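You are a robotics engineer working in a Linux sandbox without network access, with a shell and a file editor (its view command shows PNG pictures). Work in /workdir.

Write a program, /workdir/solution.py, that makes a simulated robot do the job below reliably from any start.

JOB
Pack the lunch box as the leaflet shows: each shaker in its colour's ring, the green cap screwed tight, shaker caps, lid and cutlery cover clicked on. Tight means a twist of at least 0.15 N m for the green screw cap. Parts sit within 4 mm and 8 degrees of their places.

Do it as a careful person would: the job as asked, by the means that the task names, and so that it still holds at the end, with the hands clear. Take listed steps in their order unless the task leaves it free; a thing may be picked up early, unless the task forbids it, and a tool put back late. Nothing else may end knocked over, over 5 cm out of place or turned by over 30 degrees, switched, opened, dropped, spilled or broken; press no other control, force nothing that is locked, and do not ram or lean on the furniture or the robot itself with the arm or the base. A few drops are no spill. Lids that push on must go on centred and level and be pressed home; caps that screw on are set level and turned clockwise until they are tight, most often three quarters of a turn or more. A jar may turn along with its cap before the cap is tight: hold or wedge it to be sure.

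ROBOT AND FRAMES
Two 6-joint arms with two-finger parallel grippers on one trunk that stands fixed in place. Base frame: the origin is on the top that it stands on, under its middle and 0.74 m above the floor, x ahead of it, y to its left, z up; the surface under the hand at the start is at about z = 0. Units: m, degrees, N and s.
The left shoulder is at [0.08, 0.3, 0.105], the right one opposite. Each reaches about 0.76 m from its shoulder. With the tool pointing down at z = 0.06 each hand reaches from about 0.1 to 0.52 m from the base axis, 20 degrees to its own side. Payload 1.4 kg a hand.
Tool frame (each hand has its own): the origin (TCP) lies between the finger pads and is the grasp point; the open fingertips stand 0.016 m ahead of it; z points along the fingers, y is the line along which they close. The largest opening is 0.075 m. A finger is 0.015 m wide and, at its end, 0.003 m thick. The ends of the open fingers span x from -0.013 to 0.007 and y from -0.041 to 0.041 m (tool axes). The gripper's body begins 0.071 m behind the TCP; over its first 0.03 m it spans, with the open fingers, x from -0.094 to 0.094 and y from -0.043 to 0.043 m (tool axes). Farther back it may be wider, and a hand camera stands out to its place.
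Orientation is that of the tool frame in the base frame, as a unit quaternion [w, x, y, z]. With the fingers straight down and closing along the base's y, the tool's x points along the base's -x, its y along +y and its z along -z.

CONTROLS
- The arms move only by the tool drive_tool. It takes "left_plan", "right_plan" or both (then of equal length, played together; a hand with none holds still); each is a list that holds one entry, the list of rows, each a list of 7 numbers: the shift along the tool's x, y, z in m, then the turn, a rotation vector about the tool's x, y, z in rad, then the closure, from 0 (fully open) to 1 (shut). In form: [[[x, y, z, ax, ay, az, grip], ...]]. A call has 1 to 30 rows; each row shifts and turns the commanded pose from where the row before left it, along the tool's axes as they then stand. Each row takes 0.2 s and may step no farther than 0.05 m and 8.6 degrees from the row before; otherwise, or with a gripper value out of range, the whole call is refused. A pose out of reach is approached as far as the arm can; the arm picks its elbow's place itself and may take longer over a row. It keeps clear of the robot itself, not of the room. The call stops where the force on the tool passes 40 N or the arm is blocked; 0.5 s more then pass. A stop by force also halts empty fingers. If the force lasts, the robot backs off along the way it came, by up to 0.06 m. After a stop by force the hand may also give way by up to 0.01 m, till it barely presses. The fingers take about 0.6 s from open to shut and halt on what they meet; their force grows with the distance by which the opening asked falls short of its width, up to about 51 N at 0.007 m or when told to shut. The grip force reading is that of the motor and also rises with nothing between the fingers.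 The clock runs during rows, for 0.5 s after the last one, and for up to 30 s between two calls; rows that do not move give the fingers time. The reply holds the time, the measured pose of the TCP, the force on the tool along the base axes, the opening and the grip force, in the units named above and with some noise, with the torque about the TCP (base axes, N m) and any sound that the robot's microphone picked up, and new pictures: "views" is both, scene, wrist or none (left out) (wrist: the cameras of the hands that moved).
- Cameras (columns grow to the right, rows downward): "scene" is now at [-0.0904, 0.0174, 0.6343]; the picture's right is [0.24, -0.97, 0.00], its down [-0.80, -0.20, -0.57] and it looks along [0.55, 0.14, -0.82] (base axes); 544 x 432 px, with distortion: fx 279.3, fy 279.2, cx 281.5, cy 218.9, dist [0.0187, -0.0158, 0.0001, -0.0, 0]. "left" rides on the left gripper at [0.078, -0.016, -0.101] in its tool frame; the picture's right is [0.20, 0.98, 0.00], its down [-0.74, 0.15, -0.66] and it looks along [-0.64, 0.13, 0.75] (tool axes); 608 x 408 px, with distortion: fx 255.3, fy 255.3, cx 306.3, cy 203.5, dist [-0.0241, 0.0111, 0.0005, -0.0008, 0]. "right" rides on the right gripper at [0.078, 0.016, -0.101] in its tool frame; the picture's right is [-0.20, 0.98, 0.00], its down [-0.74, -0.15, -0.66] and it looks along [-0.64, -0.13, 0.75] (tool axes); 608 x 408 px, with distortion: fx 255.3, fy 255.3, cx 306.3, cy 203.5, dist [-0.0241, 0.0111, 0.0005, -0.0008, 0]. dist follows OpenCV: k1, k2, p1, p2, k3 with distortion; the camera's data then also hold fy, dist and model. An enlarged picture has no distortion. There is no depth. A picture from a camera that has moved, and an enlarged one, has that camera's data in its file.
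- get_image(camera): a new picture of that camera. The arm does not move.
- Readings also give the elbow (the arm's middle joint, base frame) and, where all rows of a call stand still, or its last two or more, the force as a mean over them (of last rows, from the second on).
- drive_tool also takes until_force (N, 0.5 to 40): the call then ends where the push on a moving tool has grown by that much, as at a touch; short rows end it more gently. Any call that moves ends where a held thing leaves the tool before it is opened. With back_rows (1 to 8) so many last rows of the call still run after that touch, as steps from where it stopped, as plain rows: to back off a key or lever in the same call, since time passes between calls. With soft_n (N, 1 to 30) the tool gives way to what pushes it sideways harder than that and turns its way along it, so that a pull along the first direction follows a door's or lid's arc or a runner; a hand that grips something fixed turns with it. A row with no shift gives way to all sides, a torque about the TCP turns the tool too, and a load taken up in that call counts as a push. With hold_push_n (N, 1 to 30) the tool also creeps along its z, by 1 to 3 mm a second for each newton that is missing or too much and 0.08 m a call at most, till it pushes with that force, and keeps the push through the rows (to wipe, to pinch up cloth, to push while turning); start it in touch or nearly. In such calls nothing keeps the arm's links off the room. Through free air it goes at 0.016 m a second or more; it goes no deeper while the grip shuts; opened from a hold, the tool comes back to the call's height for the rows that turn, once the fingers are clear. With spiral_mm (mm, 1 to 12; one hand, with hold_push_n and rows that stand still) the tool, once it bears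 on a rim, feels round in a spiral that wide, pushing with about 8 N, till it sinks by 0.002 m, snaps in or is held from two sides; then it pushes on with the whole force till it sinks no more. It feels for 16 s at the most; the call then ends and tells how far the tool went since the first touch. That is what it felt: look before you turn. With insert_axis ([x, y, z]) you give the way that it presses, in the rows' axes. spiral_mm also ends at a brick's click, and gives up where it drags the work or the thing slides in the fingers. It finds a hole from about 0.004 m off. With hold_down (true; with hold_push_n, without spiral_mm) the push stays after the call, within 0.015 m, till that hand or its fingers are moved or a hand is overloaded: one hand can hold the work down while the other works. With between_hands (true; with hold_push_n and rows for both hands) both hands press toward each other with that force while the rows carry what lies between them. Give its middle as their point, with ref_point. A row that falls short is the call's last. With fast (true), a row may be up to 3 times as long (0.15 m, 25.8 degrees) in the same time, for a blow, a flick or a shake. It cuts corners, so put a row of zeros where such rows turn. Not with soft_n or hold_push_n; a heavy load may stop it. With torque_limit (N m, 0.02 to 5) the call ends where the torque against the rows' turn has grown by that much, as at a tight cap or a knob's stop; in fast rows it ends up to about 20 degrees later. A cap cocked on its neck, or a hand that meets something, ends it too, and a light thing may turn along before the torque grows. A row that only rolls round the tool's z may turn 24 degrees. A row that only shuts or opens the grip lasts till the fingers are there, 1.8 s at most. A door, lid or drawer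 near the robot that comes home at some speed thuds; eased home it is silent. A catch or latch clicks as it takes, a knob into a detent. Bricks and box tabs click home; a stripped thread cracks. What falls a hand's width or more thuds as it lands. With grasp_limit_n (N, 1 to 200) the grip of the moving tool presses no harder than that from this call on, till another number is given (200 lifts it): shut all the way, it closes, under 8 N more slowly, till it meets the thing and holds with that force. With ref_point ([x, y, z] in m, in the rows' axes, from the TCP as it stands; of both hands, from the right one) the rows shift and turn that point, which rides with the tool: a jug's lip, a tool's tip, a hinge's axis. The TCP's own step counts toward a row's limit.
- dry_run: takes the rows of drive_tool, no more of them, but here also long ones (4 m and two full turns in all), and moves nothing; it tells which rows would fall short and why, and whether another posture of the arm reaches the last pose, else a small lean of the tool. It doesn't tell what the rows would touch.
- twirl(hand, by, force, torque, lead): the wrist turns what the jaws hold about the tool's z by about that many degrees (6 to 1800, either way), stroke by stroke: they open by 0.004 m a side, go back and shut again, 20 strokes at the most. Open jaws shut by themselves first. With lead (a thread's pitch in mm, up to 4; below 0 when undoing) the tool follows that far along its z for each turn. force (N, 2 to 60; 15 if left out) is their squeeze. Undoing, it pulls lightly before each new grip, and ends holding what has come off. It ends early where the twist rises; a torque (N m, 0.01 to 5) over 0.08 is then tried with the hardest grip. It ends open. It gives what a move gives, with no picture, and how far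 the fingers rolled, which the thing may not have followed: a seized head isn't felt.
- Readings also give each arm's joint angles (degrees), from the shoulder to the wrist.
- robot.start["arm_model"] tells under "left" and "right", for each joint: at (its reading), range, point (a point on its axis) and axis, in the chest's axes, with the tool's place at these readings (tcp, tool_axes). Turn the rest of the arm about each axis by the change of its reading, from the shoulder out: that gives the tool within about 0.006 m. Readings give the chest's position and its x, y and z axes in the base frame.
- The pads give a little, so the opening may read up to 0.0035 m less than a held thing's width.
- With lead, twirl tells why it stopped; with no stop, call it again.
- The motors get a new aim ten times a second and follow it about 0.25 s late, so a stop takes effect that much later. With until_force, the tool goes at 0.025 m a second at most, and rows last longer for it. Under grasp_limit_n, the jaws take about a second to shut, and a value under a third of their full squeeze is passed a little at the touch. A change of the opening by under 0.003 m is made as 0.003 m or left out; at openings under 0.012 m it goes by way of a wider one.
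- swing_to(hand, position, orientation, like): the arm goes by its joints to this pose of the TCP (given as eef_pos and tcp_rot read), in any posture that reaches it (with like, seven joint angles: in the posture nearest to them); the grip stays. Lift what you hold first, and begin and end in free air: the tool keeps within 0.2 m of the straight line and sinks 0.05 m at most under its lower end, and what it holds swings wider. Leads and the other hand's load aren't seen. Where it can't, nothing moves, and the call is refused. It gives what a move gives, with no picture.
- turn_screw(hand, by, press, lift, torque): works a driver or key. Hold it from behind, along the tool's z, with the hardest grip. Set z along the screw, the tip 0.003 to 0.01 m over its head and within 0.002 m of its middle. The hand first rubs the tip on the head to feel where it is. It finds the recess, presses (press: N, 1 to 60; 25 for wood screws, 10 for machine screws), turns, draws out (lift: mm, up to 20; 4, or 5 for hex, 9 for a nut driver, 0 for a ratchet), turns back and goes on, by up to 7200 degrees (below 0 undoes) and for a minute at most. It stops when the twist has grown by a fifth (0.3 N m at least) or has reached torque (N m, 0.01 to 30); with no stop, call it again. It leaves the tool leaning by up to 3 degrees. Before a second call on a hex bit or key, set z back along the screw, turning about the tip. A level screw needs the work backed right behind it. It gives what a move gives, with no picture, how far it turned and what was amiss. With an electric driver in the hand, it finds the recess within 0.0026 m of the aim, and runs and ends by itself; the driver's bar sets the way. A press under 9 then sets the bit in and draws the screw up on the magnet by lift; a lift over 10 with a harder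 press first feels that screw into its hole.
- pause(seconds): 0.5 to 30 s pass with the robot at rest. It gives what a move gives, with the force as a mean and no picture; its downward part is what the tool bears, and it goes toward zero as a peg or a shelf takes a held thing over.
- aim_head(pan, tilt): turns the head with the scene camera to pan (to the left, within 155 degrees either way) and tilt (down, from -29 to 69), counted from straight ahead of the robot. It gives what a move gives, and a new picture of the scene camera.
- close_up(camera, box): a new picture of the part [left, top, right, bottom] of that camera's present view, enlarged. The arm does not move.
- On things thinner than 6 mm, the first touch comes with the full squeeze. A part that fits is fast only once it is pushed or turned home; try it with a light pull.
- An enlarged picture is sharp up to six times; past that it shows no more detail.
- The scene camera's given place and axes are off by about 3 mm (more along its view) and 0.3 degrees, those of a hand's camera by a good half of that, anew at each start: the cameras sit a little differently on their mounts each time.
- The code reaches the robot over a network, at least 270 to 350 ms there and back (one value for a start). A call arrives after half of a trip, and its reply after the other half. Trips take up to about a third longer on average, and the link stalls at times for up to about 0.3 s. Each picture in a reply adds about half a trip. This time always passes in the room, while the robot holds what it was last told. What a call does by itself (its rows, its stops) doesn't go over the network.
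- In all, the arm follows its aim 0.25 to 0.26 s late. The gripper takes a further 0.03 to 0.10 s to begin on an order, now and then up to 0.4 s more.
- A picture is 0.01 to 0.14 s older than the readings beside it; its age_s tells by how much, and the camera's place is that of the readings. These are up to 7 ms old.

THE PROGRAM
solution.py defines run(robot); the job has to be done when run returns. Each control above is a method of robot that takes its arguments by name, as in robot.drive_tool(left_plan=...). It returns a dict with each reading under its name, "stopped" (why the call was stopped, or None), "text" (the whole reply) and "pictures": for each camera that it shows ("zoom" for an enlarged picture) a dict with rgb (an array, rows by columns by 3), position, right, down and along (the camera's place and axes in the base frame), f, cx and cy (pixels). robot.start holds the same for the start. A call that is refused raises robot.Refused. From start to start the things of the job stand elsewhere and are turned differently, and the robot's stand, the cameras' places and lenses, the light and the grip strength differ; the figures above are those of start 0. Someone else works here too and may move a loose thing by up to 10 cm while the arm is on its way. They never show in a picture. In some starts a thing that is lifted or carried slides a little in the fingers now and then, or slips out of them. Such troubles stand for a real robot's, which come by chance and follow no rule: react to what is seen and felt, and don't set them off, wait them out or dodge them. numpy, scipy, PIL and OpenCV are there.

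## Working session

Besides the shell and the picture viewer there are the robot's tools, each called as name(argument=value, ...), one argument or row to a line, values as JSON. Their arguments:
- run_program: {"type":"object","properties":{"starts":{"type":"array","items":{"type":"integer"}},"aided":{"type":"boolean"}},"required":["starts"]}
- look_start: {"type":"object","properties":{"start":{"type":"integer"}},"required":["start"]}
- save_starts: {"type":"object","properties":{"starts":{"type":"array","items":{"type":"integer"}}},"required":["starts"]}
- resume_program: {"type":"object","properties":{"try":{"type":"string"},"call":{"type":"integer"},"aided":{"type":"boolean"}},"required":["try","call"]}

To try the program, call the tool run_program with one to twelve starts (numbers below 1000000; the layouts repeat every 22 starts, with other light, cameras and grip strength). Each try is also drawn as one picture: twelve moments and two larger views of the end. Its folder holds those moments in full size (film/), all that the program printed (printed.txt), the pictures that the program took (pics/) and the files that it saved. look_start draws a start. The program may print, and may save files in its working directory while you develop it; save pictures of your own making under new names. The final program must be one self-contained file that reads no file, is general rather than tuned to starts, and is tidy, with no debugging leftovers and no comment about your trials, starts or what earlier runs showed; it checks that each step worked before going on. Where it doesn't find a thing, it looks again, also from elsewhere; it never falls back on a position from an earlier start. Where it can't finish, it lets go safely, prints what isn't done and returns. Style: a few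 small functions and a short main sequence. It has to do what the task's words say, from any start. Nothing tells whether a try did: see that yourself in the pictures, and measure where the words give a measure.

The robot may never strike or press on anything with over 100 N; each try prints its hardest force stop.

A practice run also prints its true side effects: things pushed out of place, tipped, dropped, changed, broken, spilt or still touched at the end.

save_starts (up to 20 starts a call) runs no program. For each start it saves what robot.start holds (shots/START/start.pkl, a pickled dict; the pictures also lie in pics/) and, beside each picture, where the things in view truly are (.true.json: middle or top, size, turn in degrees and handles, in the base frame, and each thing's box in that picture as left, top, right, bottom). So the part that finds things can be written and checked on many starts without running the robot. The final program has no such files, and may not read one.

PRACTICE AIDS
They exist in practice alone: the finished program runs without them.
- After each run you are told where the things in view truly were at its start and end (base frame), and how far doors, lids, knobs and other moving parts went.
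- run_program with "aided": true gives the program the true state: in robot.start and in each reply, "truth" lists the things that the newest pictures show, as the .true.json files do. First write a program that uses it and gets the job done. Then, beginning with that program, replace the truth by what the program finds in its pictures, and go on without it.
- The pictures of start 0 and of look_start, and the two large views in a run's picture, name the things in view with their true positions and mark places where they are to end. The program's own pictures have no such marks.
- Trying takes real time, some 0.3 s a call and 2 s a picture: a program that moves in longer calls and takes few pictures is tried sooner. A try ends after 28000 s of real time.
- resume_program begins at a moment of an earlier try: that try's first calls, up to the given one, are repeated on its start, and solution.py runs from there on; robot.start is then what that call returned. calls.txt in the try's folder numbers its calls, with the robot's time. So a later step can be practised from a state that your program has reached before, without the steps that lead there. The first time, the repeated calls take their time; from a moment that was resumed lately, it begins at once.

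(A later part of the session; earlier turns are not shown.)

```bash
cd /workdir; cat src/d_fit.py src/e_kin.py src/f_search.py
```

```text
# ---------------------------------------------------------------- pictures and outline fitting

TINT_AXES = np.float32([[1 / 3, 1 / 3, 1 / 3], [1, -1, 0], [0, -1, 1]])


def tints(rgb):
    """Log brightness, log red over green and log blue over green: light and exposure only add to these."""
    return np.log(np.float32(rgb) + 6) @ TINT_AXES.T


class View:
    """A picture without distortion, with its camera's pose and what of the robot may hide things in it."""

    def __init__(self, picture):
        self.focal = np.array([picture['f'], picture.get('fy', picture['f'])])
        self.centre = np.array([picture['cx'], picture['cy']])
        self.lens = np.array([[self.focal[0], 0, self.centre[0]], [0, self.focal[1], self.centre[1]], [0, 0, 1]])
        self.rgb = picture['rgb']
        if picture.get('dist') is not None:
            self.rgb = cv2.undistort(self.rgb, self.lens, np.array(picture['dist'], float))
        self.size = np.array(self.rgb.shape[1::-1])
        self.smooth = cv2.GaussianBlur(np.float32(self.rgb), (0, 0), 0.7)
        axes = Rotation.from_matrix(np.c_[picture['right'], picture['down'], picture['along']])
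        self.pose = pose(1000 * np.array(picture['position']), axes.as_rotvec(degrees=True))
        self.screens, self._likeness = [], {}

    @cached_property
    def tint(self):
        """The picture's tints less that of the table, which is found as the one that explains most wood and paper."""
        whole = tints(self.smooth)
        ground = self.at_height(np.mgrid[:self.size[1]:8, :self.size[0]:8].transpose(1, 2, 0)[..., ::-1], 0)
        near = norm(ground - (250, 150, 0), axis=2) < 800
        tint = whole[::8, ::8][near | (near.mean() < 0.1)]
        guesses = np.mgrid[0.02:0.33:0.02, -0.5:-0.19:0.02].reshape(2, -1).T
        bare, paper = (cdist(guesses + offset, tint[:, 1:]) < 0.05 for offset in ((0, 0), (-0.1, 0.19)))
        best = ((bare.sum(1) + 0.8 * paper.sum(1) + 20) * np.exp(-50 * ((guesses - (0.18, -0.33)) ** 2).sum(1))).argmax()
        wood = np.r_[np.median(tint[:, 0]) + 0.3, guesses[best]]
        near = tint[(norm(tint[:, 1:] - wood[1:], axis=1) < 0.06) & (tint[:, 0] > wood[0] - 1)]
        return whole - np.float32(np.median(near, 0) if len(near) > 100 else wood)

    def likeness(self, colour):
        """A picture of how well each pixel matches a colour, from 0 to 100."""
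        if colour not in self._likeness:
            tint, spread = np.float32(COLOURS[colour])
            off = cv2.transform(np.square((self.tint - tint) / spread), np.ones((1, 3)))
            self._likeness[colour] = np.int16(100 / (1 + (off / 6) ** 3))
        return self._likeness[colour]

    def shows(self, colour, points):
        """How well the picture matches a colour at rows of points, from 0 to 1; -1 outside the picture."""
        local = cv2.transform(np.float32(points), self.lens @ inv(self.pose)[:3])
        depth = np.maximum(local[..., 2], 1e-3)
        found = cv2.remap(self.likeness(colour), local[..., 0] / depth, local[..., 1] / depth, cv2.INTER_NEAREST, borderValue=-100)
        return found / np.float32(100)

    @property
    def eye(self):
        return self.pose[:3, 3]

    def pixels(self, points):
        local = carried(inv(self.pose), points)
        return local[..., :2] / np.maximum(local[..., 2:], 1e-3) * self.focal + self.centre

    def rays(self, pixels):
        flat = (np.asarray(pixels, float) - self.centre) / self.focal
        rays = np.concatenate([flat, np.ones_like(flat[..., :1])], -1) @ self.pose[:3, :3].T
        return rays / norm(rays, axis=-1, keepdims=True)

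    def at_height(self, pixels, z):
        rays = self.rays(pixels)
        return self.eye + rays * (z - self.eye[2]) / np.minimum(rays[..., 2:], -1e-3)

    def inside(self, pixels, margin=4):
        return ((pixels > margin) & (pixels < self.size - 1 - margin)).all(-1)

    def crop(self, points):
        """The box in the picture to enlarge for these points."""
        pixels = np.clip(self.pixels(points), 0, self.size)
        half = self.size * np.clip((np.ptp(pixels, axis=0) + 24) / self.size, 1 / 6, 1).max() / 2
        middle = np.clip((pixels.min(0) + pixels.max(0)) / 2, half, self.size - half)
        return [int(edge) for edge in np.r_[middle - half, middle + half]]

    def sample(self, pixels):
        pixels = np.float32(pixels)
        return cv2.remap(self.smooth, pixels[..., 0], pixels[..., 1], cv2.INTER_LINEAR, borderMode=cv2.BORDER_REPLICATE)


class Outline:
    """The points on a body's edges that a view should show, and the change of colour expected across each."""

    def __init__(self, view, solids, at, others=(), most=500):
        self.view = view
        points, along = self._edge_points(solids, at, most)
        pixels = view.pixels(carried(at, points))
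        across = (view.pixels(carried(at, points + 0.1 * along)) - pixels)[:, ::-1] * (1, -1)
        across /= norm(across, axis=1, keepdims=True) + 1e-9
        depth = norm(carried(at, points) - view.eye, axis=1)
        gap = np.maximum(1.5, 0.4 * view.focal[0] / depth)[:, None]
        rays = view.rays(np.r_[pixels - gap * across, pixels, pixels + gap * across])
        traced = cast([(solids, at), *others, *view.screens], view.eye, rays)
        reach, colour, normal = (np.array(np.split(part, 3)) for part in traced)
        reach = np.minimum(reach, 1e4)
        seam = (colour[0] == colour[2]) & ((normal[0] * normal[2]).sum(1) > 0.95) & (abs(reach[0] - reach[2]) < 4)
        keep = (reach[1] > depth - 1.5) & ~seam & (colour != 'robot').all(0)
        self.points, self.across, self.origin = points[keep], across[keep], pixels[keep]
        self.change = np.array([np.subtract(COLOURS[b][0], COLOURS[a][0]) for a, b in colour[::2, keep].T]).reshape(-1, 3)
        self.change[:, 0] = np.sign(self.change[:, 0]) * np.maximum(abs(self.change[:, 0]) - 0.7, 0) / 2
        self.coloured = norm(self.change, axis=1) > 0.1

    def _edge_points(self, solids, at, most):
        view, eye = self.view, carried(inv(at), self.view.eye)
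        start, end, first, second = np.concatenate([solid.edges for solid in solids]).transpose(1, 0, 2)
        horizon = ((start - eye) * first).sum(1) * ((start - eye) * second).sum(1) < 0
        keep = horizon | ((first * second).sum(1) < 0.8)
        start, way = start[keep], (end - start)[keep]
        length = np.r_[0, norm(way, axis=1).cumsum()]
        mark = np.linspace(0, length[-1], 8 * most + 2)[1:-1]
        edge = np.searchsorted(length, mark) - 1
        along = way[edge] / norm(way[edge], axis=1, keepdims=True)
        points = start[edge] + along * (mark - length[edge])[:, None]
        shown = np.flatnonzero(view.inside(view.pixels(carried(at, points))))
        apart = 2.5 * norm(eye) / view.focal[0] / (mark[1] - mark[0])
        shown = shown[::int(max(len(shown) / most, apart, 0.5) + 0.5)]
        return points[shown], along[shown]

    def search(self, span):
        """Looks across each edge point. Gives the offsets (pixels) and strengths of the likely edges there."""
        pitch = max(1.0, span / 16)
        steps = np.arange(-np.ceil(span / pitch) - 4, np.ceil(span / pitch) + 5) * pitch
        line = self.origin[:, None] + steps[:, None] * self.across[:, None]
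        side = self.across[:, None, ::-1] * (1.2, -1.2)
        colours = (self.view.sample(line) + self.view.sample(line + side) + self.view.sample(line - side)) / 3
        profile = tints(colours)
        slope, contrast = (norm(values[:, 4:-2] - values[:, 2:-4], axis=2) for values in (colours, profile))
        before, peak, after = slope[:, :-2], slope[:, 1:-1], slope[:, 2:]
        offset = steps[4:-4] + pitch * np.clip((after - before) / (2 * (2 * peak - before - after) + 1e-6), -0.5, 0.5)
        strength = ((peak >= before) & (peak > after)) * (1 - 1 / (1 + (contrast[:, 1:-1] / 0.07) ** 2))
        step = (profile[:, 6:-2] + profile[:, 7:-1] - profile[:, 2:-6] - profile[:, 1:-7]) / 2
        match = np.einsum('psc,pc->ps', step, self.change) / ((self.change ** 2).sum(1, keepdims=True) + 1e-6)
        return offset, strength * np.where(self.coloured[:, None], np.clip(2.5 * match - 0.2, 0.03, 1), 0.5)

    def misses(self, at):
        """How far each point lies across its edge from where the search began, and how that goes with the pose."""
        tried = [at] + [at @ pose(d[:3], d[3:]) for d in 0.01 * np.eye(6)]
        across = ((self.view.pixels([carried(t, self.points) for t in tried]) - self.origin) * self.across).sum(2)
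        return across[0], (across[1:] - across[0]).T / 0.01


class Fit:
    """Fits a body's pose to its edges in some views.

    `loose` says how far the body may have shifted and turned from the guess, about the pose `pivot` if one is
    given, and `span` how far to look for edges. `score` is the share of colour edges that the pictures bear out,
    `doubt` what is left uncertain."""

    def __init__(self, views, solids, guess, loose, span, others=(), pivot=None, most=500):
        self.guess, self.pose = guess, guess
        self.score, self.count, self.doubt = 0.0, 0, np.maximum(loose, 1e-3)
        lever = np.eye(4) if pivot is None else inv(pivot) @ guess
        seen = np.array([twist(lever @ pose(d[:3], d[3:]) @ inv(lever)) for d in 0.01 * np.eye(6)]) / 0.01 / self.doubt
        self.prior = seen @ seen.T
        for wide in (span, span / 2.5, span / 8):
            self.outlines = [Outline(view, solids, self.pose, others, most) for view in views]
            self.outlines = [outline for outline in self.outlines if len(outline.points) > 5]
            if not self.outlines:
                return
            scales = [self._scale(outline) for outline in self.outlines]
            found = [outline.search(max(wide * s, 4)) for outline, s in zip(self.outlines, scales)]
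            for window in wide * np.array([0.6, 0.4, 0.28, 0.2]):
                self._step(found, scales, window, wide == span)
        self._rate(found, scales)

    def _scale(self, outline):
        """Pixels to the millimetre."""
        return outline.view.focal[0] / np.median(norm(carried(self.pose, outline.points) - outline.view.eye, axis=1))

    def _step(self, found, scales, within, coarse):
        weight = self.prior
        pull = -weight @ twist(inv(self.guess) @ self.pose)
        for outline, (offset, strength), scale in zip(self.outlines, found, scales):
            now, slope = outline.misses(self.pose)
            miss, window = offset - now[:, None], max(within * scale, 0.9)
            belief = strength * np.exp(-0.5 * (miss / window) ** 2)
            belief *= np.where(outline.coloured, 1, 0.3 if coarse else 1)[:, None] / (belief.sum(1, keepdims=True) + 0.15)
            trust = min(30 / len(now), 1) / max(min(window, 2.5), 0.25 * scale) ** 2
            weight = weight + trust * slope.T @ (slope * belief.sum(1, keepdims=True))
            pull = pull + trust * slope.T @ (belief * miss).sum(1)
        step = np.linalg.solve(weight, pull)
        self.pose, self.doubt = self.pose @ pose(step[:3], step[3:]), np.sqrt(np.diag(inv(weight)))

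    def _rate(self, found, scales):
        borne, coloured = [], []
        for outline, (offset, strength), scale in zip(self.outlines, found, scales):
            close = abs(offset - outline.misses(self.pose)[0][:, None]) < max(1.3, 0.7 * scale)
            borne.append(np.minimum((strength * close).max(1) / 0.4, 1))
            coloured.append(outline.coloured)
        borne, coloured = np.concatenate(borne), np.concatenate(coloured)
        self.count = len(borne)
        self.score = np.average(borne, weights=np.where(coloured, 1, 0.15))
# ---------------------------------------------------------------- kinematics

SIDE = {'left': 1, 'right': -1}
LOWEST = np.array([-148, -88, 20, -88, 2, -118])
HIGHEST = np.array([173, 118, 175, 88, 178, 118])
DOWN, HEAD = turn(y=180), (-160, 0, 640, 1)
UPPER_ARM, FOREARM, WRIST_DROP, TOOL = 264.0, (245.0, 60.0), 74.0, (44.0, 0.0, 166.3)


def foot(hand):
    """Where an arm's first axis stands, at the height of the shoulder."""
    return np.array([60.0, 300.0 * SIDE[hand], 105.0])


def links(hand, joints):
    """The poses of shoulder, elbow, wrist, hand and tool."""
    side = SIDE[hand]
    shoulder = pose(foot(hand), (0, 0, -side * joints[0])) @ pose((20, 0, 0), (0, joints[1], 0))
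    elbow = shoulder @ pose((0, 0, UPPER_ARM), (0, joints[2] - 90, 0))
    wrist = elbow @ pose((FOREARM[0], 0, FOREARM[1]), (0, joints[3] - 90, 0))
    palm = wrist @ pose((0, 0, -WRIST_DROP), (side * (joints[4] - 90), 0, 0)) @ turn(z=side * joints[5]) @ DOWN
    return shoulder, elbow, wrist, palm, palm @ pose(TOOL)


def tool_at(hand, joints):
    return links(hand, joints)[-1]


def joints_for(hand, tool):
    """The joint angles for a tool pose; beyond the arm's length the elbow comes out below its range."""
    side = SIDE[hand]
    palm = carried(tool, np.negative(TOOL)) - foot(hand)
    yaw = heading(palm)
    axes = turn(z=-yaw) @ tool @ DOWN
    pitch, sway, roll = heading(axes[2::-2, 2]), -np.degrees(np.arcsin(axes[1, 2])), heading(axes[1, 1::-1])
    out = norm(palm[:2]) - 20 + WRIST_DROP * np.sin(np.radians(pitch))
    up = palm[2] + WRIST_DROP * np.cos(np.radians(pitch))
    upper, fore, span = UPPER_ARM, norm(FOREARM), np.hypot(out, up)
    shoulder = np.degrees(np.arctan2(out, up) - np.arccos(np.clip((upper ** 2 + span ** 2 - fore ** 2) / (2 * upper * span), -1, 1)))
    elbow = np.degrees(np.arccos(np.clip((span ** 2 - upper ** 2 - fore ** 2) / (2 * upper * fore), -1, 1))) + heading(FOREARM)
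    elbow -= max(span - upper - fore, 0)
    return np.array([-side * yaw, shoulder, elbow, pitch + 180 - shoulder - elbow, 90 + side * sway, side * roll])


def burden(joints):
    """The torque of the arm's own weight at each joint, in N m."""
    upper, fore, pitch = np.radians(np.cumsum(joints[1:4]) - (0, 90, 180))
    wrist = -1.6 * np.sin(pitch)
    elbow = wrist + 4.9 * np.cos(fore) + 1.45 * np.sin(fore)
    return np.array([0, elbow + 8.1 * np.sin(upper), elbow, wrist, 0.63 * np.cos(np.radians(joints[4])) * np.cos(pitch), 0])


# What the robot's own guard keeps the left arm from: rods, each with its two ends and how much thinner it is than a foot.
RODS = np.array([*(rod for y in (-300, 300) for rod in ((60, y, 0, 60, y, 119, 0), (60, y - 68, 38, 60, y + 68, 38, 14))),
                 (19, 0, 40, -163, 0, 480, 33), (4, 0, 30, 4, 0, 31, 10), (60, -300, 105, 48, -254, 360, 10)])


def crowding(joints, opening):
    """How much room either arm has in a posture, before the guard keeps it from the stand or from the other arm."""
    _, _, wrist, _, tool = links('left', joints)
    balls = [(x, side * y, z) for x, y, z in ((-4, opening / 2, 5), (1, opening / 2 + 18, -60), (-69, 45, -65)) for side in (-1, 1)]
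    ways = np.r_[carried(tool, [*balls, (90, -21, -103)]), carried(wrist, [(22, 10, -26)])][:, None] - RODS[:, :3]
    rods = RODS[:, 3:6] - RODS[:, :3]
    ways -= rods * np.clip((ways * rods).sum(2) / (rods * rods).sum(1), 0, 1)[..., None]
    return ((norm(ways, axis=2) + RODS[:, 6]).min(1) - (79, 79, 80, 80, 93, 93, 79, 133)).min()


def finger(side):
    """A finger's cross-sections from tip to root, its inner face at y = 0."""
    return [block(7 - back, thick, z, z, (7 + back) / 2, side * thick / 2)[::2]
            for z, back, thick in ((16, -5, 2.5), (-16, -37, 7.5), (-54, -75, 24), (-72, -96, 24))]


FINGERS = {side: [Solid('robot', np.vstack(finger(side)[:2])), Solid('robot', np.vstack(finger(side)[1:]))] for side in (-1, 1)}
FINGERTIPS = [Solid('black', [(x, side * (37.7 + y), z) for z, back, thick in ((15.5, -3, 2), (13, -6.6, 3), (-16, -30, 7.5))
                              for x in (6.3, back) for y in (0, thick)]) for side in (-1, 1)]
PAD = np.array([(x, 0, z) for z in np.arange(15.5, -12, -1) for x in np.arange(6, max(z - 19, -13), -1)])
PALM = [Solid('robot', block(106, 92, -95, -70, -43)), Solid('robot', drum(30, -200, -95, -44))]
LIMBS = [[Solid('robot', block(80, 80, -40, 304))], [Solid('robot', block(325, 76, -38, 98, 122))],
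         [Solid('robot', block(130, 80, -105, 35, 30))]]
STAND = [*(Solid('robot', points) for y in (-300, 300) for points in (drum(42, 0, 140, 60, y), block(72, 202, 0, 6, 60, y))),
         Solid('robot', drum(55, 0, 20)), Solid('robot', np.r_[drum(28, 0, 1), drum(28, 480, 481, -125)])]


def hand_bodies(tool, opening):
    return [(PALM, tool)] + [(FINGERS[side], tool @ shift(y=side * opening / 2)) for side in (-1, 1)]


def hand_points(hand, opening):
    """Points all over a hand, and how far to keep things from each."""
    points = []
    for z in (16, 11, 5, -1, -8, -16, -28, -40, -54):
        back, thick = z - 21, np.interp(z, (-54, -16, 16), (24, 7.5, 2.5))
        for x in np.linspace(7, back, 2 + int((7 - back) / (6.5 if z > -20 else 14))):
            points += [(x, side * (opening / 2 + thick), z, max(-z / 12, 0)) for side in (-1, 1)]
    points += [(x, y * max(40, opening / 2 + 20), -72, 12) for x in (-90, -44, 3) for y in (-1, 0, 1)]
    points = np.array([*points, (89, -16 * SIDE[hand], -116, 26), (40, -8 * SIDE[hand], -122, 14), (-44, 0, -130, 38),
                       (-44, 0, -185, 45), (-44, 0, -240, 50)])
    return points[:, :3], points[:, 3]
# ---------------------------------------------------------------- finding things

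def within_reach(points):
    return (np.hypot(points[:, 0] - 60, abs(points[:, 1]) - 300) < 780) & (points[:, 0] > -130)


def vacant(bodies, points):
    """Which points lie outside the hulls of all these bodies."""
    return np.all([(carried(inv(at), points) @ solid.planes[0][:, :3].T + solid.planes[0][:, 3]).max(-1) > 4
                   for solids, at in [*bodies, (STAND, np.eye(4))] for solid in solids], 0)


def rim_match(view, kind, places, z, gap, stride=1):
    """For places (x, y, heading): how well the picture has the kind's colours inside its outline and not outside."""
    angle = np.radians(places[:, 2])
    spin, middle = np.complex64(np.exp(1j * angle))[:, None], np.complex64(places[:, :2] @ (1, 1j))[:, None]
    steps = []
    for colour, points, normals, spans in kind.rims:
        points, normals = (np.complex64(part[::stride] @ (1, 1j)) * spin for part in (points, normals))
        points += middle
        far_side = ((points - complex(*view.eye[:2])) * normals.conj()).real > 0
        heights = np.where(far_side, *np.float32(z + spans[::stride, ::-1].T))
        probes = (points + way * normals for way in (-gap, gap))
        inner, outer = (view.shows(colour, cv2.merge([probe.real, probe.imag, heights])) for probe in probes)
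        steps.append(np.where(np.minimum(inner, outer) < 0, 0.2, inner * (1 - 0.9 * outer)))
    return np.hstack(steps).mean(1)


def candidates(view, kind, z, around, radius, count, taken):
    """The best few places of a kind in one picture, each as its match and its pose."""
    stride = max(1, int(0.6 * kind.step * view.focal[0] / norm(view.eye - np.r_[around[:2], 0])))
    coloured = cv2.dilate(view.likeness(kind.rims[0][0])[::stride, ::stride], np.ones((5, 5))) > 50
    spots = view.at_height(np.argwhere(coloured)[:, ::-1] * stride, z + kind.rims[0][3].mean())
    spots[:, :2] = (spots[:, :2] / kind.step).round() * kind.step
    near = (norm(spots[:, :2] - around[:2], axis=1) < radius + kind.radius) & within_reach(spots)
    spots = np.unique(spots[near].round(2), axis=0)
    if len(spots):
        ways = spots - view.eye
        spots = spots[cast(view.screens, view.eye, ways / norm(ways, axis=1, keepdims=True))[0] > norm(ways, axis=1)]
    if not len(spots):
        return []
    middle = kind.rims[0][1].mean(0)
    headings = np.arange(0, max(kind.period, 1), np.degrees(1.4 * kind.step / norm(kind.rims[0][1] - middle, axis=1).max()))
    offsets = np.array([np.r_[-turn(z=angle)[:2, :2] @ middle, angle] for angle in headings])
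    places = (spots[:, None] * (1, 1, 0) + offsets).reshape(-1, 3)
    for stride, kept in ((4, 1500), (1, 300)):
        batches = np.array_split(places, len(places) // 20000 + 1)
        match = np.concatenate([rim_match(view, kind, batch, z, kind.step, stride) for batch in batches])
        if stride == 1:
            match *= vacant(taken, places * (1, 1, 0) + (0, 0, z + 6))
        best = np.argsort(-match)[:kept]
        places, match = places[best], match[best]
    found = []
    for value, (x, y, angle) in zip(match, places):
        if value > 0.25 and len(found) < count and all(norm(at[:2, 3] - (x, y)) > 5 * kind.step for _, at in found):
            found.append((value, pose((x, y, z), (0, 0, angle))))
    return found


def search(views, kind, z, around, radius, taken=()):
    """The likely poses of a kind of thing at a height, near a point and outside some bodies. Each comes with its merit
    and the view that shows it; the best is the first."""
    rough = [(value, at, view) for view in views for value, at in candidates(view, kind, z, around, radius, 4, taken)]
    tried, fitted = [], []
    for _, at, view in sorted(rough, key=lambda item: -item[0]):
        if len(tried) == 12 or sum(apart(at, other) < 4 * kind.step for other in tried) > 3:
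            continue
        tried.append(at)
        for guess in (at, at @ turn(z=180)) if kind.period == 360 else (at,):
            loose = (2 * kind.step, 2 * kind.step, 0, 0, 0, 6 if kind.period else 0)
            fit = Fit([view], kind.solids, guess, loose, 2 * kind.step, most=250)
            place = np.r_[fit.pose[:2, 3], heading(fit.pose[:, 0])]
            match = rim_match(view, kind, place[None], z, 1 + 0.4 * kind.step)[0]
            if norm(place[:2] - around[:2]) < radius and vacant(taken, fit.pose[:3, 3] + (0, 0, 6)):
                fitted.append((np.sqrt(match * fit.score), fit.pose, view))
    return sorted(fitted, key=lambda item: -item[0])
```

```bash
cd /workdir; cat src/g_arm.py src/h_scene.py
```

```text
# ---------------------------------------------------------------- arms

LAG = np.array([0.45, 0.55, 0.7, 0.8, 0.8, 0.68])
STIFFNESS = np.radians([80, 80, 80, 10, 10, 10])
ROW_UNITS = np.repeat([0.001, np.pi / 180], 3)
WIDEST, SINK = 75.0, (0, 0, -10)
# An arm's errors: shift of its foot, offsets of its joints, give of its big and small joints, pose of its tool.
USUAL_ERRORS = np.r_[np.zeros(9), 0.07, 0.5, np.zeros(6)]
ERROR_SPREAD = np.r_[8, 8, 8, 1, 1, 1, 2.5, 2.5, 2.5, 0.04, 0.2, 1.2, 1.2, 1.2, 0.2, 0.2, 0.2]


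class Trouble(Exception):
    """A step did not work."""


def joint_errors(errors, joints):
    return errors[3:9] + np.repeat(errors[9:11], 3) * burden(joints)


def true_tool(hand, errors, joints):
    return pose(errors[:3]) @ tool_at(hand, joints + joint_errors(errors, joints)) @ pose(errors[11:14], errors[14:])


class Arm:
    """One arm. `joints` are as read, `goal` is where they were last sent, and `pose` is where the tool truly is."""

    def __init__(self, robot, hand):
        self.robot, self.hand = robot, hand
        self.errors, self.lag = USUAL_ERRORS.copy(), {way: LAG.copy() for way in (-1, 1)}
        self.aim, self.sent, self.sense, self.sag = None, None, np.zeros(6), np.zeros(6)
        self.closure, self.squeeze, self.push, self.snapped, self.refused = 0.0, 200, 0, False, []
        self.read(robot.start)
        self.goal = self.joints
        self.frame = View(robot.start['pictures'][hand])
        self.mount = self.stated_mount = inv(tool_at(hand, self.joints)) @ self.frame.pose

    def read(self, reply):
        rotation = Rotation.from_quat(np.roll(reply[self.hand + '_tcp_rot'], -1)).as_rotvec(degrees=True)
        self.joints = joints_for(self.hand, pose(1000 * np.array(reply[self.hand + '_eef_pos']), rotation))
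        self.opening, self.torque = 1000 * reply[self.hand + '_opening'], reply[self.hand + '_moment'][2]
        self.clench = reply[self.hand + '_grasp_force']
        self.load = reply.get(self.hand + '_mean force', reply[self.hand + '_contact_force'])[2]
        self.snapped |= 'snap' in reply.get('text', '')

    @property
    def pose(self):
        return self.tool(self.joints)

    @property
    def gape(self):
        """How wide the fingers are open, or are about to be."""
        return max(self.opening, (1 - self.closure) * WIDEST)

    def tool(self, joints):
        return true_tool(self.hand, self.errors, joints)

    def camera(self, joints, errors):
        return true_tool(self.hand, errors, joints) @ self.mount

    def solve(self, tool):
        """The joint readings at which the tool truly has this pose."""
        joints = joints_for(self.hand, pose(-self.errors[:3]) @ tool @ pose(-self.errors[11:14], -self.errors[14:]))
        return joints - joint_errors(self.errors, joints - self.errors[3:9])

    def bodies(self):
        limbs = links(self.hand, self.joints + joint_errors(self.errors, self.joints))
        return hand_bodies(self.pose, self.opening) + [(solids, pose(self.errors[:3]) @ at) for solids, at in zip(LIMBS, limbs)]

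    def regain(self):
        """Makes the commanded pose known again. It drifts with time, and jumps when either arm is stopped."""
        self.sense, self.sag, self.push = np.zeros(6), np.zeros(6), 0
        for rise in (0, 8, 20):
            aim = np.clip(joints_for(self.hand, shift(z=rise) @ tool_at(self.hand, self.joints)), LOWEST, HIGHEST)
            tool = tool_at(self.hand, aim)
            tool[:3, 3] = tool[:3, 3].round(1)
            orientation = np.roll(Rotation.from_matrix(tool[:3, :3]).as_quat(), 1)
            try:
                self.read(self.robot.swing_to(hand=self.hand, position=list(tool[:3, 3] / 1000), orientation=list(orientation)))
            except self.robot.Refused:
                continue
            self.aim, self.goal, self.sent = aim, aim, tool
            return
        self.aim, self.goal, self.sent = self.joints, self.joints, tool_at(self.hand, self.joints)

    def _rows(self, aim):
        """The fewest rows that take the command to these joint angles. The robot takes rows to four decimals."""
        aim = np.clip(aim, LOWEST - 1.5, HIGHEST + 1.5)
        for count in range(int(abs(aim - self.aim).max() / 12) + 1, 200):
            sent, rows = self.sent, []
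            for joints in np.linspace(self.aim, aim, count + 1)[1:]:
                rows.append((twist(inv(sent) @ tool_at(self.hand, joints)) * ROW_UNITS).round(4))
                sent = sent @ pose(*np.split(rows[-1] / ROW_UNITS, 2))
            if (norm(np.reshape(rows / ROW_UNITS, (-1, 2, 3)), axis=2) < (45, 8.4)).all():
                break
        self.aim, self.sent = aim, sent
        return [[*row, self.closure] for row in rows]

    def command(self, aims):
        """Sends the command through these joint angles, and lets the arm come to rest unless it pushes.

        When a light grip settles, the robot takes that for a loss and stops; then the move is taken up again."""
        rows = [row for aim in [*aims, *[aims[-1]] * (0 if self.push else 2)] for row in self._rows(aim)]
        for first in range(0, len(rows), 30):
            reply = self.robot.drive_tool(**{self.hand + '_plan': [rows[first:first + 30]]}, grasp_limit_n=self.squeeze)
            self.read(reply)
            if 'out of reach' in reply['text']:
                self.refused.append(self.joints)
            if reply['stopped'] or 'out of reach' in reply['text']:
                meant = self.goal, self.sense, self.sag, self.push
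                self.regain()
                if self.squeeze < LIGHT and self.clench > 0.7 and 'left the tool' in str(reply['stopped']):
                    self.goal, self.sense, self.sag, self.push = meant
                    return self.command(aims[norm(np.subtract(aims, self.joints), axis=1).argmin():])
                raise Trouble(f'the {self.hand} arm was stopped: {reply["stopped"] or "out of reach"}')

    def lead(self, joints, force):
        """How far the command has to lead the soft joints for the tool to push straight down."""
        heights = np.array([tool_at(self.hand, joints + step)[2, 3] for step in np.r_[np.zeros((1, 6)), 0.01 * np.eye(6)]])
        return -force * np.degrees(heights[1:] - heights[0]) / 10 / STIFFNESS

    def follow(self, path):
        """Takes the joints along a path. The command leads each joint by what its friction holds it back."""
        if self.aim is None:
            self.regain()
        aims = []
        for joints in path:
            moved = joints - self.goal
            self.sense, self.goal = np.where(abs(moved) > 0.03, np.sign(moved), self.sense), joints
            lag = np.where(self.sense > 0, self.lag[1], self.lag[-1]) + (0, 0.055 * abs(burden(joints)[1]), 0, 0, 0, 0)
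            aims.append(joints + self.sense * lag + self.sag + (self.push and self.lead(joints, self.push)))
        self.command(aims)

    def land(self, tool, within, path, onward):
        """Brings the tool to a pose, each joint the way that it will go on, and again while it is off. Learns friction."""
        joints, self.sag = self.solve(tool), np.zeros(6)
        sense = np.where(self.solve(shift(*onward) @ tool) - joints < -0.1, -1, 1)
        for _ in range(6):
            self.follow([*path, *(joints - sense * back for back in (1.5, 1.5, 0.9, 0.5, 0.2, 0))])
            slight = np.clip(joints - self.joints, -0.3, 0.3)
            for way, lag in self.lag.items():
                self.lag[way] = np.clip(lag + 0.3 * (sense == way) * way * slight, LAG - 0.35, LAG + 0.35)
            if norm((self.pose - tool)[:3, 3] * (1, 1, 0.3)) < within:
                break
            path, self.sag = (), self.sag + 0.7 * np.clip(joints - self.joints - slight, -1.5, 1.5)

    def line(self, start, end, step):
        """The joint angles along a straight line between two poses of the tool."""
        way = twist(inv(start) @ end)
        shares = np.linspace(0, 1, int(max(norm(way[:3]), 1.5 * norm(way[3:])) / step) + 2)[1:]
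        return [self.solve(start @ pose(share * way[:3], share * way[3:])) for share in shares]

    def slide(self, tool, step=8):
        self.follow(self.line(self.tool(self.goal), tool, step))

    def settle(self, tool, soft=False):
        """Lowers the tool onto a pose, by short stages that make up for the joints' lag, or till it meets something.
        Gives how far it is left above the pose."""
        start = self.tool(self.goal)[2, 3] - tool[2, 3]
        for up in [up for up in (20, 16, 12, 8, 4) if up < start - 1] + [0, 0, 0]:
            self.slide(shift(z=up) @ tool, 8 if up == 20 else 2)
            short = self.pose[2, 3] - tool[2, 3]
            if self.load > (3.5 if soft else 4.5) and short > up + 1 or not up and short < 0.7:
                break
            self.sag = self.sag + 0.7 * np.clip(self.goal - self.joints, -1, 1)
        note('    settle', up, round(self.load, 1), twist(inv(tool) @ self.pose)[:3].round(1))
        return short

    def feel(self):
        """Feels round for the hole that a held thing stands beside, and pushes it in."""
        rows = [[[0, 0, 0, 0, 0, 0, self.closure]] * 3]
        self.read(self.robot.drive_tool(**{self.hand + '_plan': rows}, grasp_limit_n=self.squeeze, hold_push_n=10,
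                                        spiral_mm=5, insert_axis=list(-self.pose[2, :3])))
        self.regain()

    def press(self, force):
        self.push = force
        self.follow([self.goal])

    def relax(self):
        """Takes all load off what the tool touches."""
        self.sense, self.sag, self.push, self.goal = np.zeros(6), np.zeros(6), 0, self.joints
        self.follow([self.goal])

    def grip(self, opening, force=200):
        """Moves the fingers. The jolt of that can make the robot stop; then they are told once more."""
        self.closure, self.squeeze = float(np.clip(1 - opening / WIDEST, 0, 1)), force
        try:
            self.command([self.aim])
        except Trouble:
            self.command([self.aim])

    def look(self, points=None):
        """A picture from the hand's camera: all of it, or enlarged to show some points."""
        if points is None:
            view = View(self.robot.get_image(camera=self.hand)['pictures'][self.hand])
        else:
            self.frame.pose = self.camera(self.joints, self.errors)
            view = View(self.robot.close_up(camera=self.hand, box=self.frame.crop(points))['pictures']['zoom'])
        self.joints = view.joints = joints_for(self.hand, view.pose @ inv(self.stated_mount))
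        view.opening = self.opening
        return self.place(view)

    def place(self, view):
        """Gives a view of this arm its true pose, and the hand as a screen."""
        view.pose = self.camera(view.joints, self.errors)
        view.screens = hand_bodies(self.tool(view.joints), view.opening)
        return view
# ---------------------------------------------------------------- the scene

class Part:
    """A thing in the room. It rides on its carrier, a part or an arm, if it has one.

    `doubt` is how far off its place may be. One that is `adrift` has been lost and may lie on anything; `ghosts` are
    the places where it was looked for in vain."""

    def __init__(self, name, kind):
        self.name, self.kind, self.carrier, self.offset = name, kind, None, shift(z=kind.foot)
        self.found, self.adrift, self.doubt, self.ghosts = False, False, 7.0, []
        self.period, self.hold, self.origin, self.lookout, self.failures = kind.period, None, None, None, []

    @property
    def root(self):
        return self.carrier.root if isinstance(self.carrier, Part) else self

    @property
    def known(self):
        return self.root.found

    @property
    def pose(self):
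        return self.offset if self.carrier is None else self.carrier.pose @ self.offset

    @property
    def fallen(self):
        return lean(self.pose) > 60

    @property
    def footing(self):
        """The level pose under it."""
        return level(self.pose, self.pose[2, 3] - self.kind.radius * self.fallen)

    @property
    def steady(self):
        """Its pose if it lay level, with the same place for the fingers."""
        lift = shift(z=np.mean(self.kind.pads))
        return self.pose if self.fallen else level(self.pose @ lift) @ inv(lift)

    @property
    def body(self):
        return self.kind.solids, self.pose

    @property
    def hem(self):
        return carried(self.pose, self.kind.hem)

    def put(self, at, carrier=None):
        self.found, self.carrier, self.offset = True, carrier, at if carrier is None else inv(carrier.pose) @ at

    def lose(self, z=None):
        self.put(level(self.footing, z))
        self.found, self.adrift, self.doubt = False, True, 7.0

    def like(self, at):
        """Of the poses that look the same as this one, the one nearest to the part's present heading."""
        off = heading(at[:, 0]) - heading(self.pose[:, 0])
        return at @ turn(z=(wrapped(off, self.period) if self.period else 0) - off)


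class Scene:
    """The robot and what it knows of the things round it."""

    def __init__(self, robot):
        self.robot = robot
        self.arms = [Arm(robot, hand) for hand in SIDE]
        self.parts = {name: Part(name, kind) for name, kind in THINGS.items()}
        self.done, self.borders = set(), None

    def __getitem__(self, name):
        return self.parts[name]

    def bodies(self, *but):
        return [part.body for part in self.parts.values() if part.known and part not in but]

    def loose(self):
        """The things of the job that lie by themselves."""
        return [part for part in self.parts.values() if part.kind.holds and part.carrier is None]

    def stake_out(self):
        """Takes the stretch of table that the things of the job lie on as the one to work in."""
        self.borders = ConvexHull(np.concatenate([part.hem[:, :2] for part in self.loose() if part.known])).equations

    def beyond(self, points):
        return (points[..., :2] @ self.borders[:, :2].T + self.borders[:, 2]).max(-1)


def ground(scene, part, at):
    """The height of what a part would lie on at this place."""
    flat = [other.body for other in scene.parts.values() if other.known and other.kind in (TRAY, DISH, BOX, LID, COVER)]
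    return max(100 - cast(flat, np.r_[at[:2, 3], 100], np.array([[0, 0, -1.0]]))[0][0], 0) if part.kind.small else at[2, 3]


def pick_out(scene, part, views, surer=0.0, around=(250, 0), radius=1000):
    """Where some pictures show a part lying, apart from other things that are known; None if they don't."""
    kind, best, found = part.kind, part.kind.merit + surer, None
    taken = [other.body for other in scene.parts.values() if other is not part and other.known
             and (other.kind.solids[0].colour == kind.solids[0].colour or other.kind is LEAFLET or other.kind.small)]
    for shape in (kind, kind.on_side) if part.adrift and kind in (POT, SALT, PEPPER) else (kind,):
        for merit, at, view in search(views, shape, part.footing[2, 3], np.array(around), radius, taken):
            sight = view.eye - at[:3, 3]
            at = shift(*sight * (ground(scene, part, at) - at[2, 3]) / sight[2]) @ at
            at = part.like(at) if shape is kind else at @ kind.toppled
            merit -= 0.17 * any(apart(at, ghost) < 20 for ghost in part.ghosts)
            if merit > best:
                best, found = merit, at
    return found


def find(scene, parts, views, *zone):
    """Puts those of some parts that are missing where the pictures show them."""
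    for part in parts:
        if not part.known and (at := pick_out(scene, part, views, *zone)) is not None:
            part.put(at)


def orient(scene, views):
    """Takes the empty box to lie end for end, if its white and black rings show clearly better that way."""
    def merit(at):
        fits = (Fit([view], BOX.solids[1:5], at, (3, 3, 0, 0, 0, 0), 4, [(BOX.solids[:1], at)], most=150) for view in views)
        return max(fit.score * min(fit.count / 50, 1) for fit in fits)

    box = scene['box']
    if box.known and not scene.done and merit(box.pose @ turn(z=180)) > merit(box.pose) + 0.3:
        box.put(box.pose @ turn(z=180))


def head_view(scene, pan, crops):
    """Enlarged pictures from the head at this pan. `crops` gives their boxes for the whole picture."""
    whole = View(scene.robot.aim_head(pan=pan, tilt=58)['pictures']['scene'])
    views = [View(scene.robot.close_up(camera='scene', box=box)['pictures']['zoom']) for box in crops(whole)]
    for view in views:
        view.screens = [body for arm in scene.arms for body in arm.bodies()]
    return views


def halves(view):
    boxes = (np.tile(view.centre, 2) + view.focal[0] * np.array([-0.35, y - 0.28, 0.35, y + 0.28]) for y in (-0.24, 0.24))
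    return [[int(edge) for edge in box] for box in boxes]


def survey(scene, parts, postures, surer=0.0):
    """Looks the table over from the head for these parts, with the arms out of the way in some postures.
    Gives the pictures."""
    views, leaflet = [], scene['leaflet']
    for posture in postures:
        for arm in scene.arms:
            stow(scene, arm, posture)
        views += [view for pan in (-70, -42, -14, 70, 42, 14) for view in head_view(scene, pan, halves)]
    arms = [view.screens for view in views]
    for part in parts:
        for view, screens in zip(views, arms):
            view.screens = screens + [leaflet.body] * leaflet.known
        if part.name == 'rack':
            for _, at, _ in search(views, RACKED, 0, np.zeros(2), 1200)[:1]:
                part.put(at)
                scene['long divider'].put(at @ shift(0, 22, 6))
                scene['short divider'].put(at @ shift(0, -22, 6))
        elif part.name == 'rest':
            if scene['fork'].known:
                part.put(level(scene['fork'].pose, 0) @ shift(y=26.5))
        else:
            find(scene, [part] * part.adrift, views, 0.15, part.pose[:2, 3], 150)
            find(scene, [part], views, surer)
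    orient(scene, views)
    return views
```

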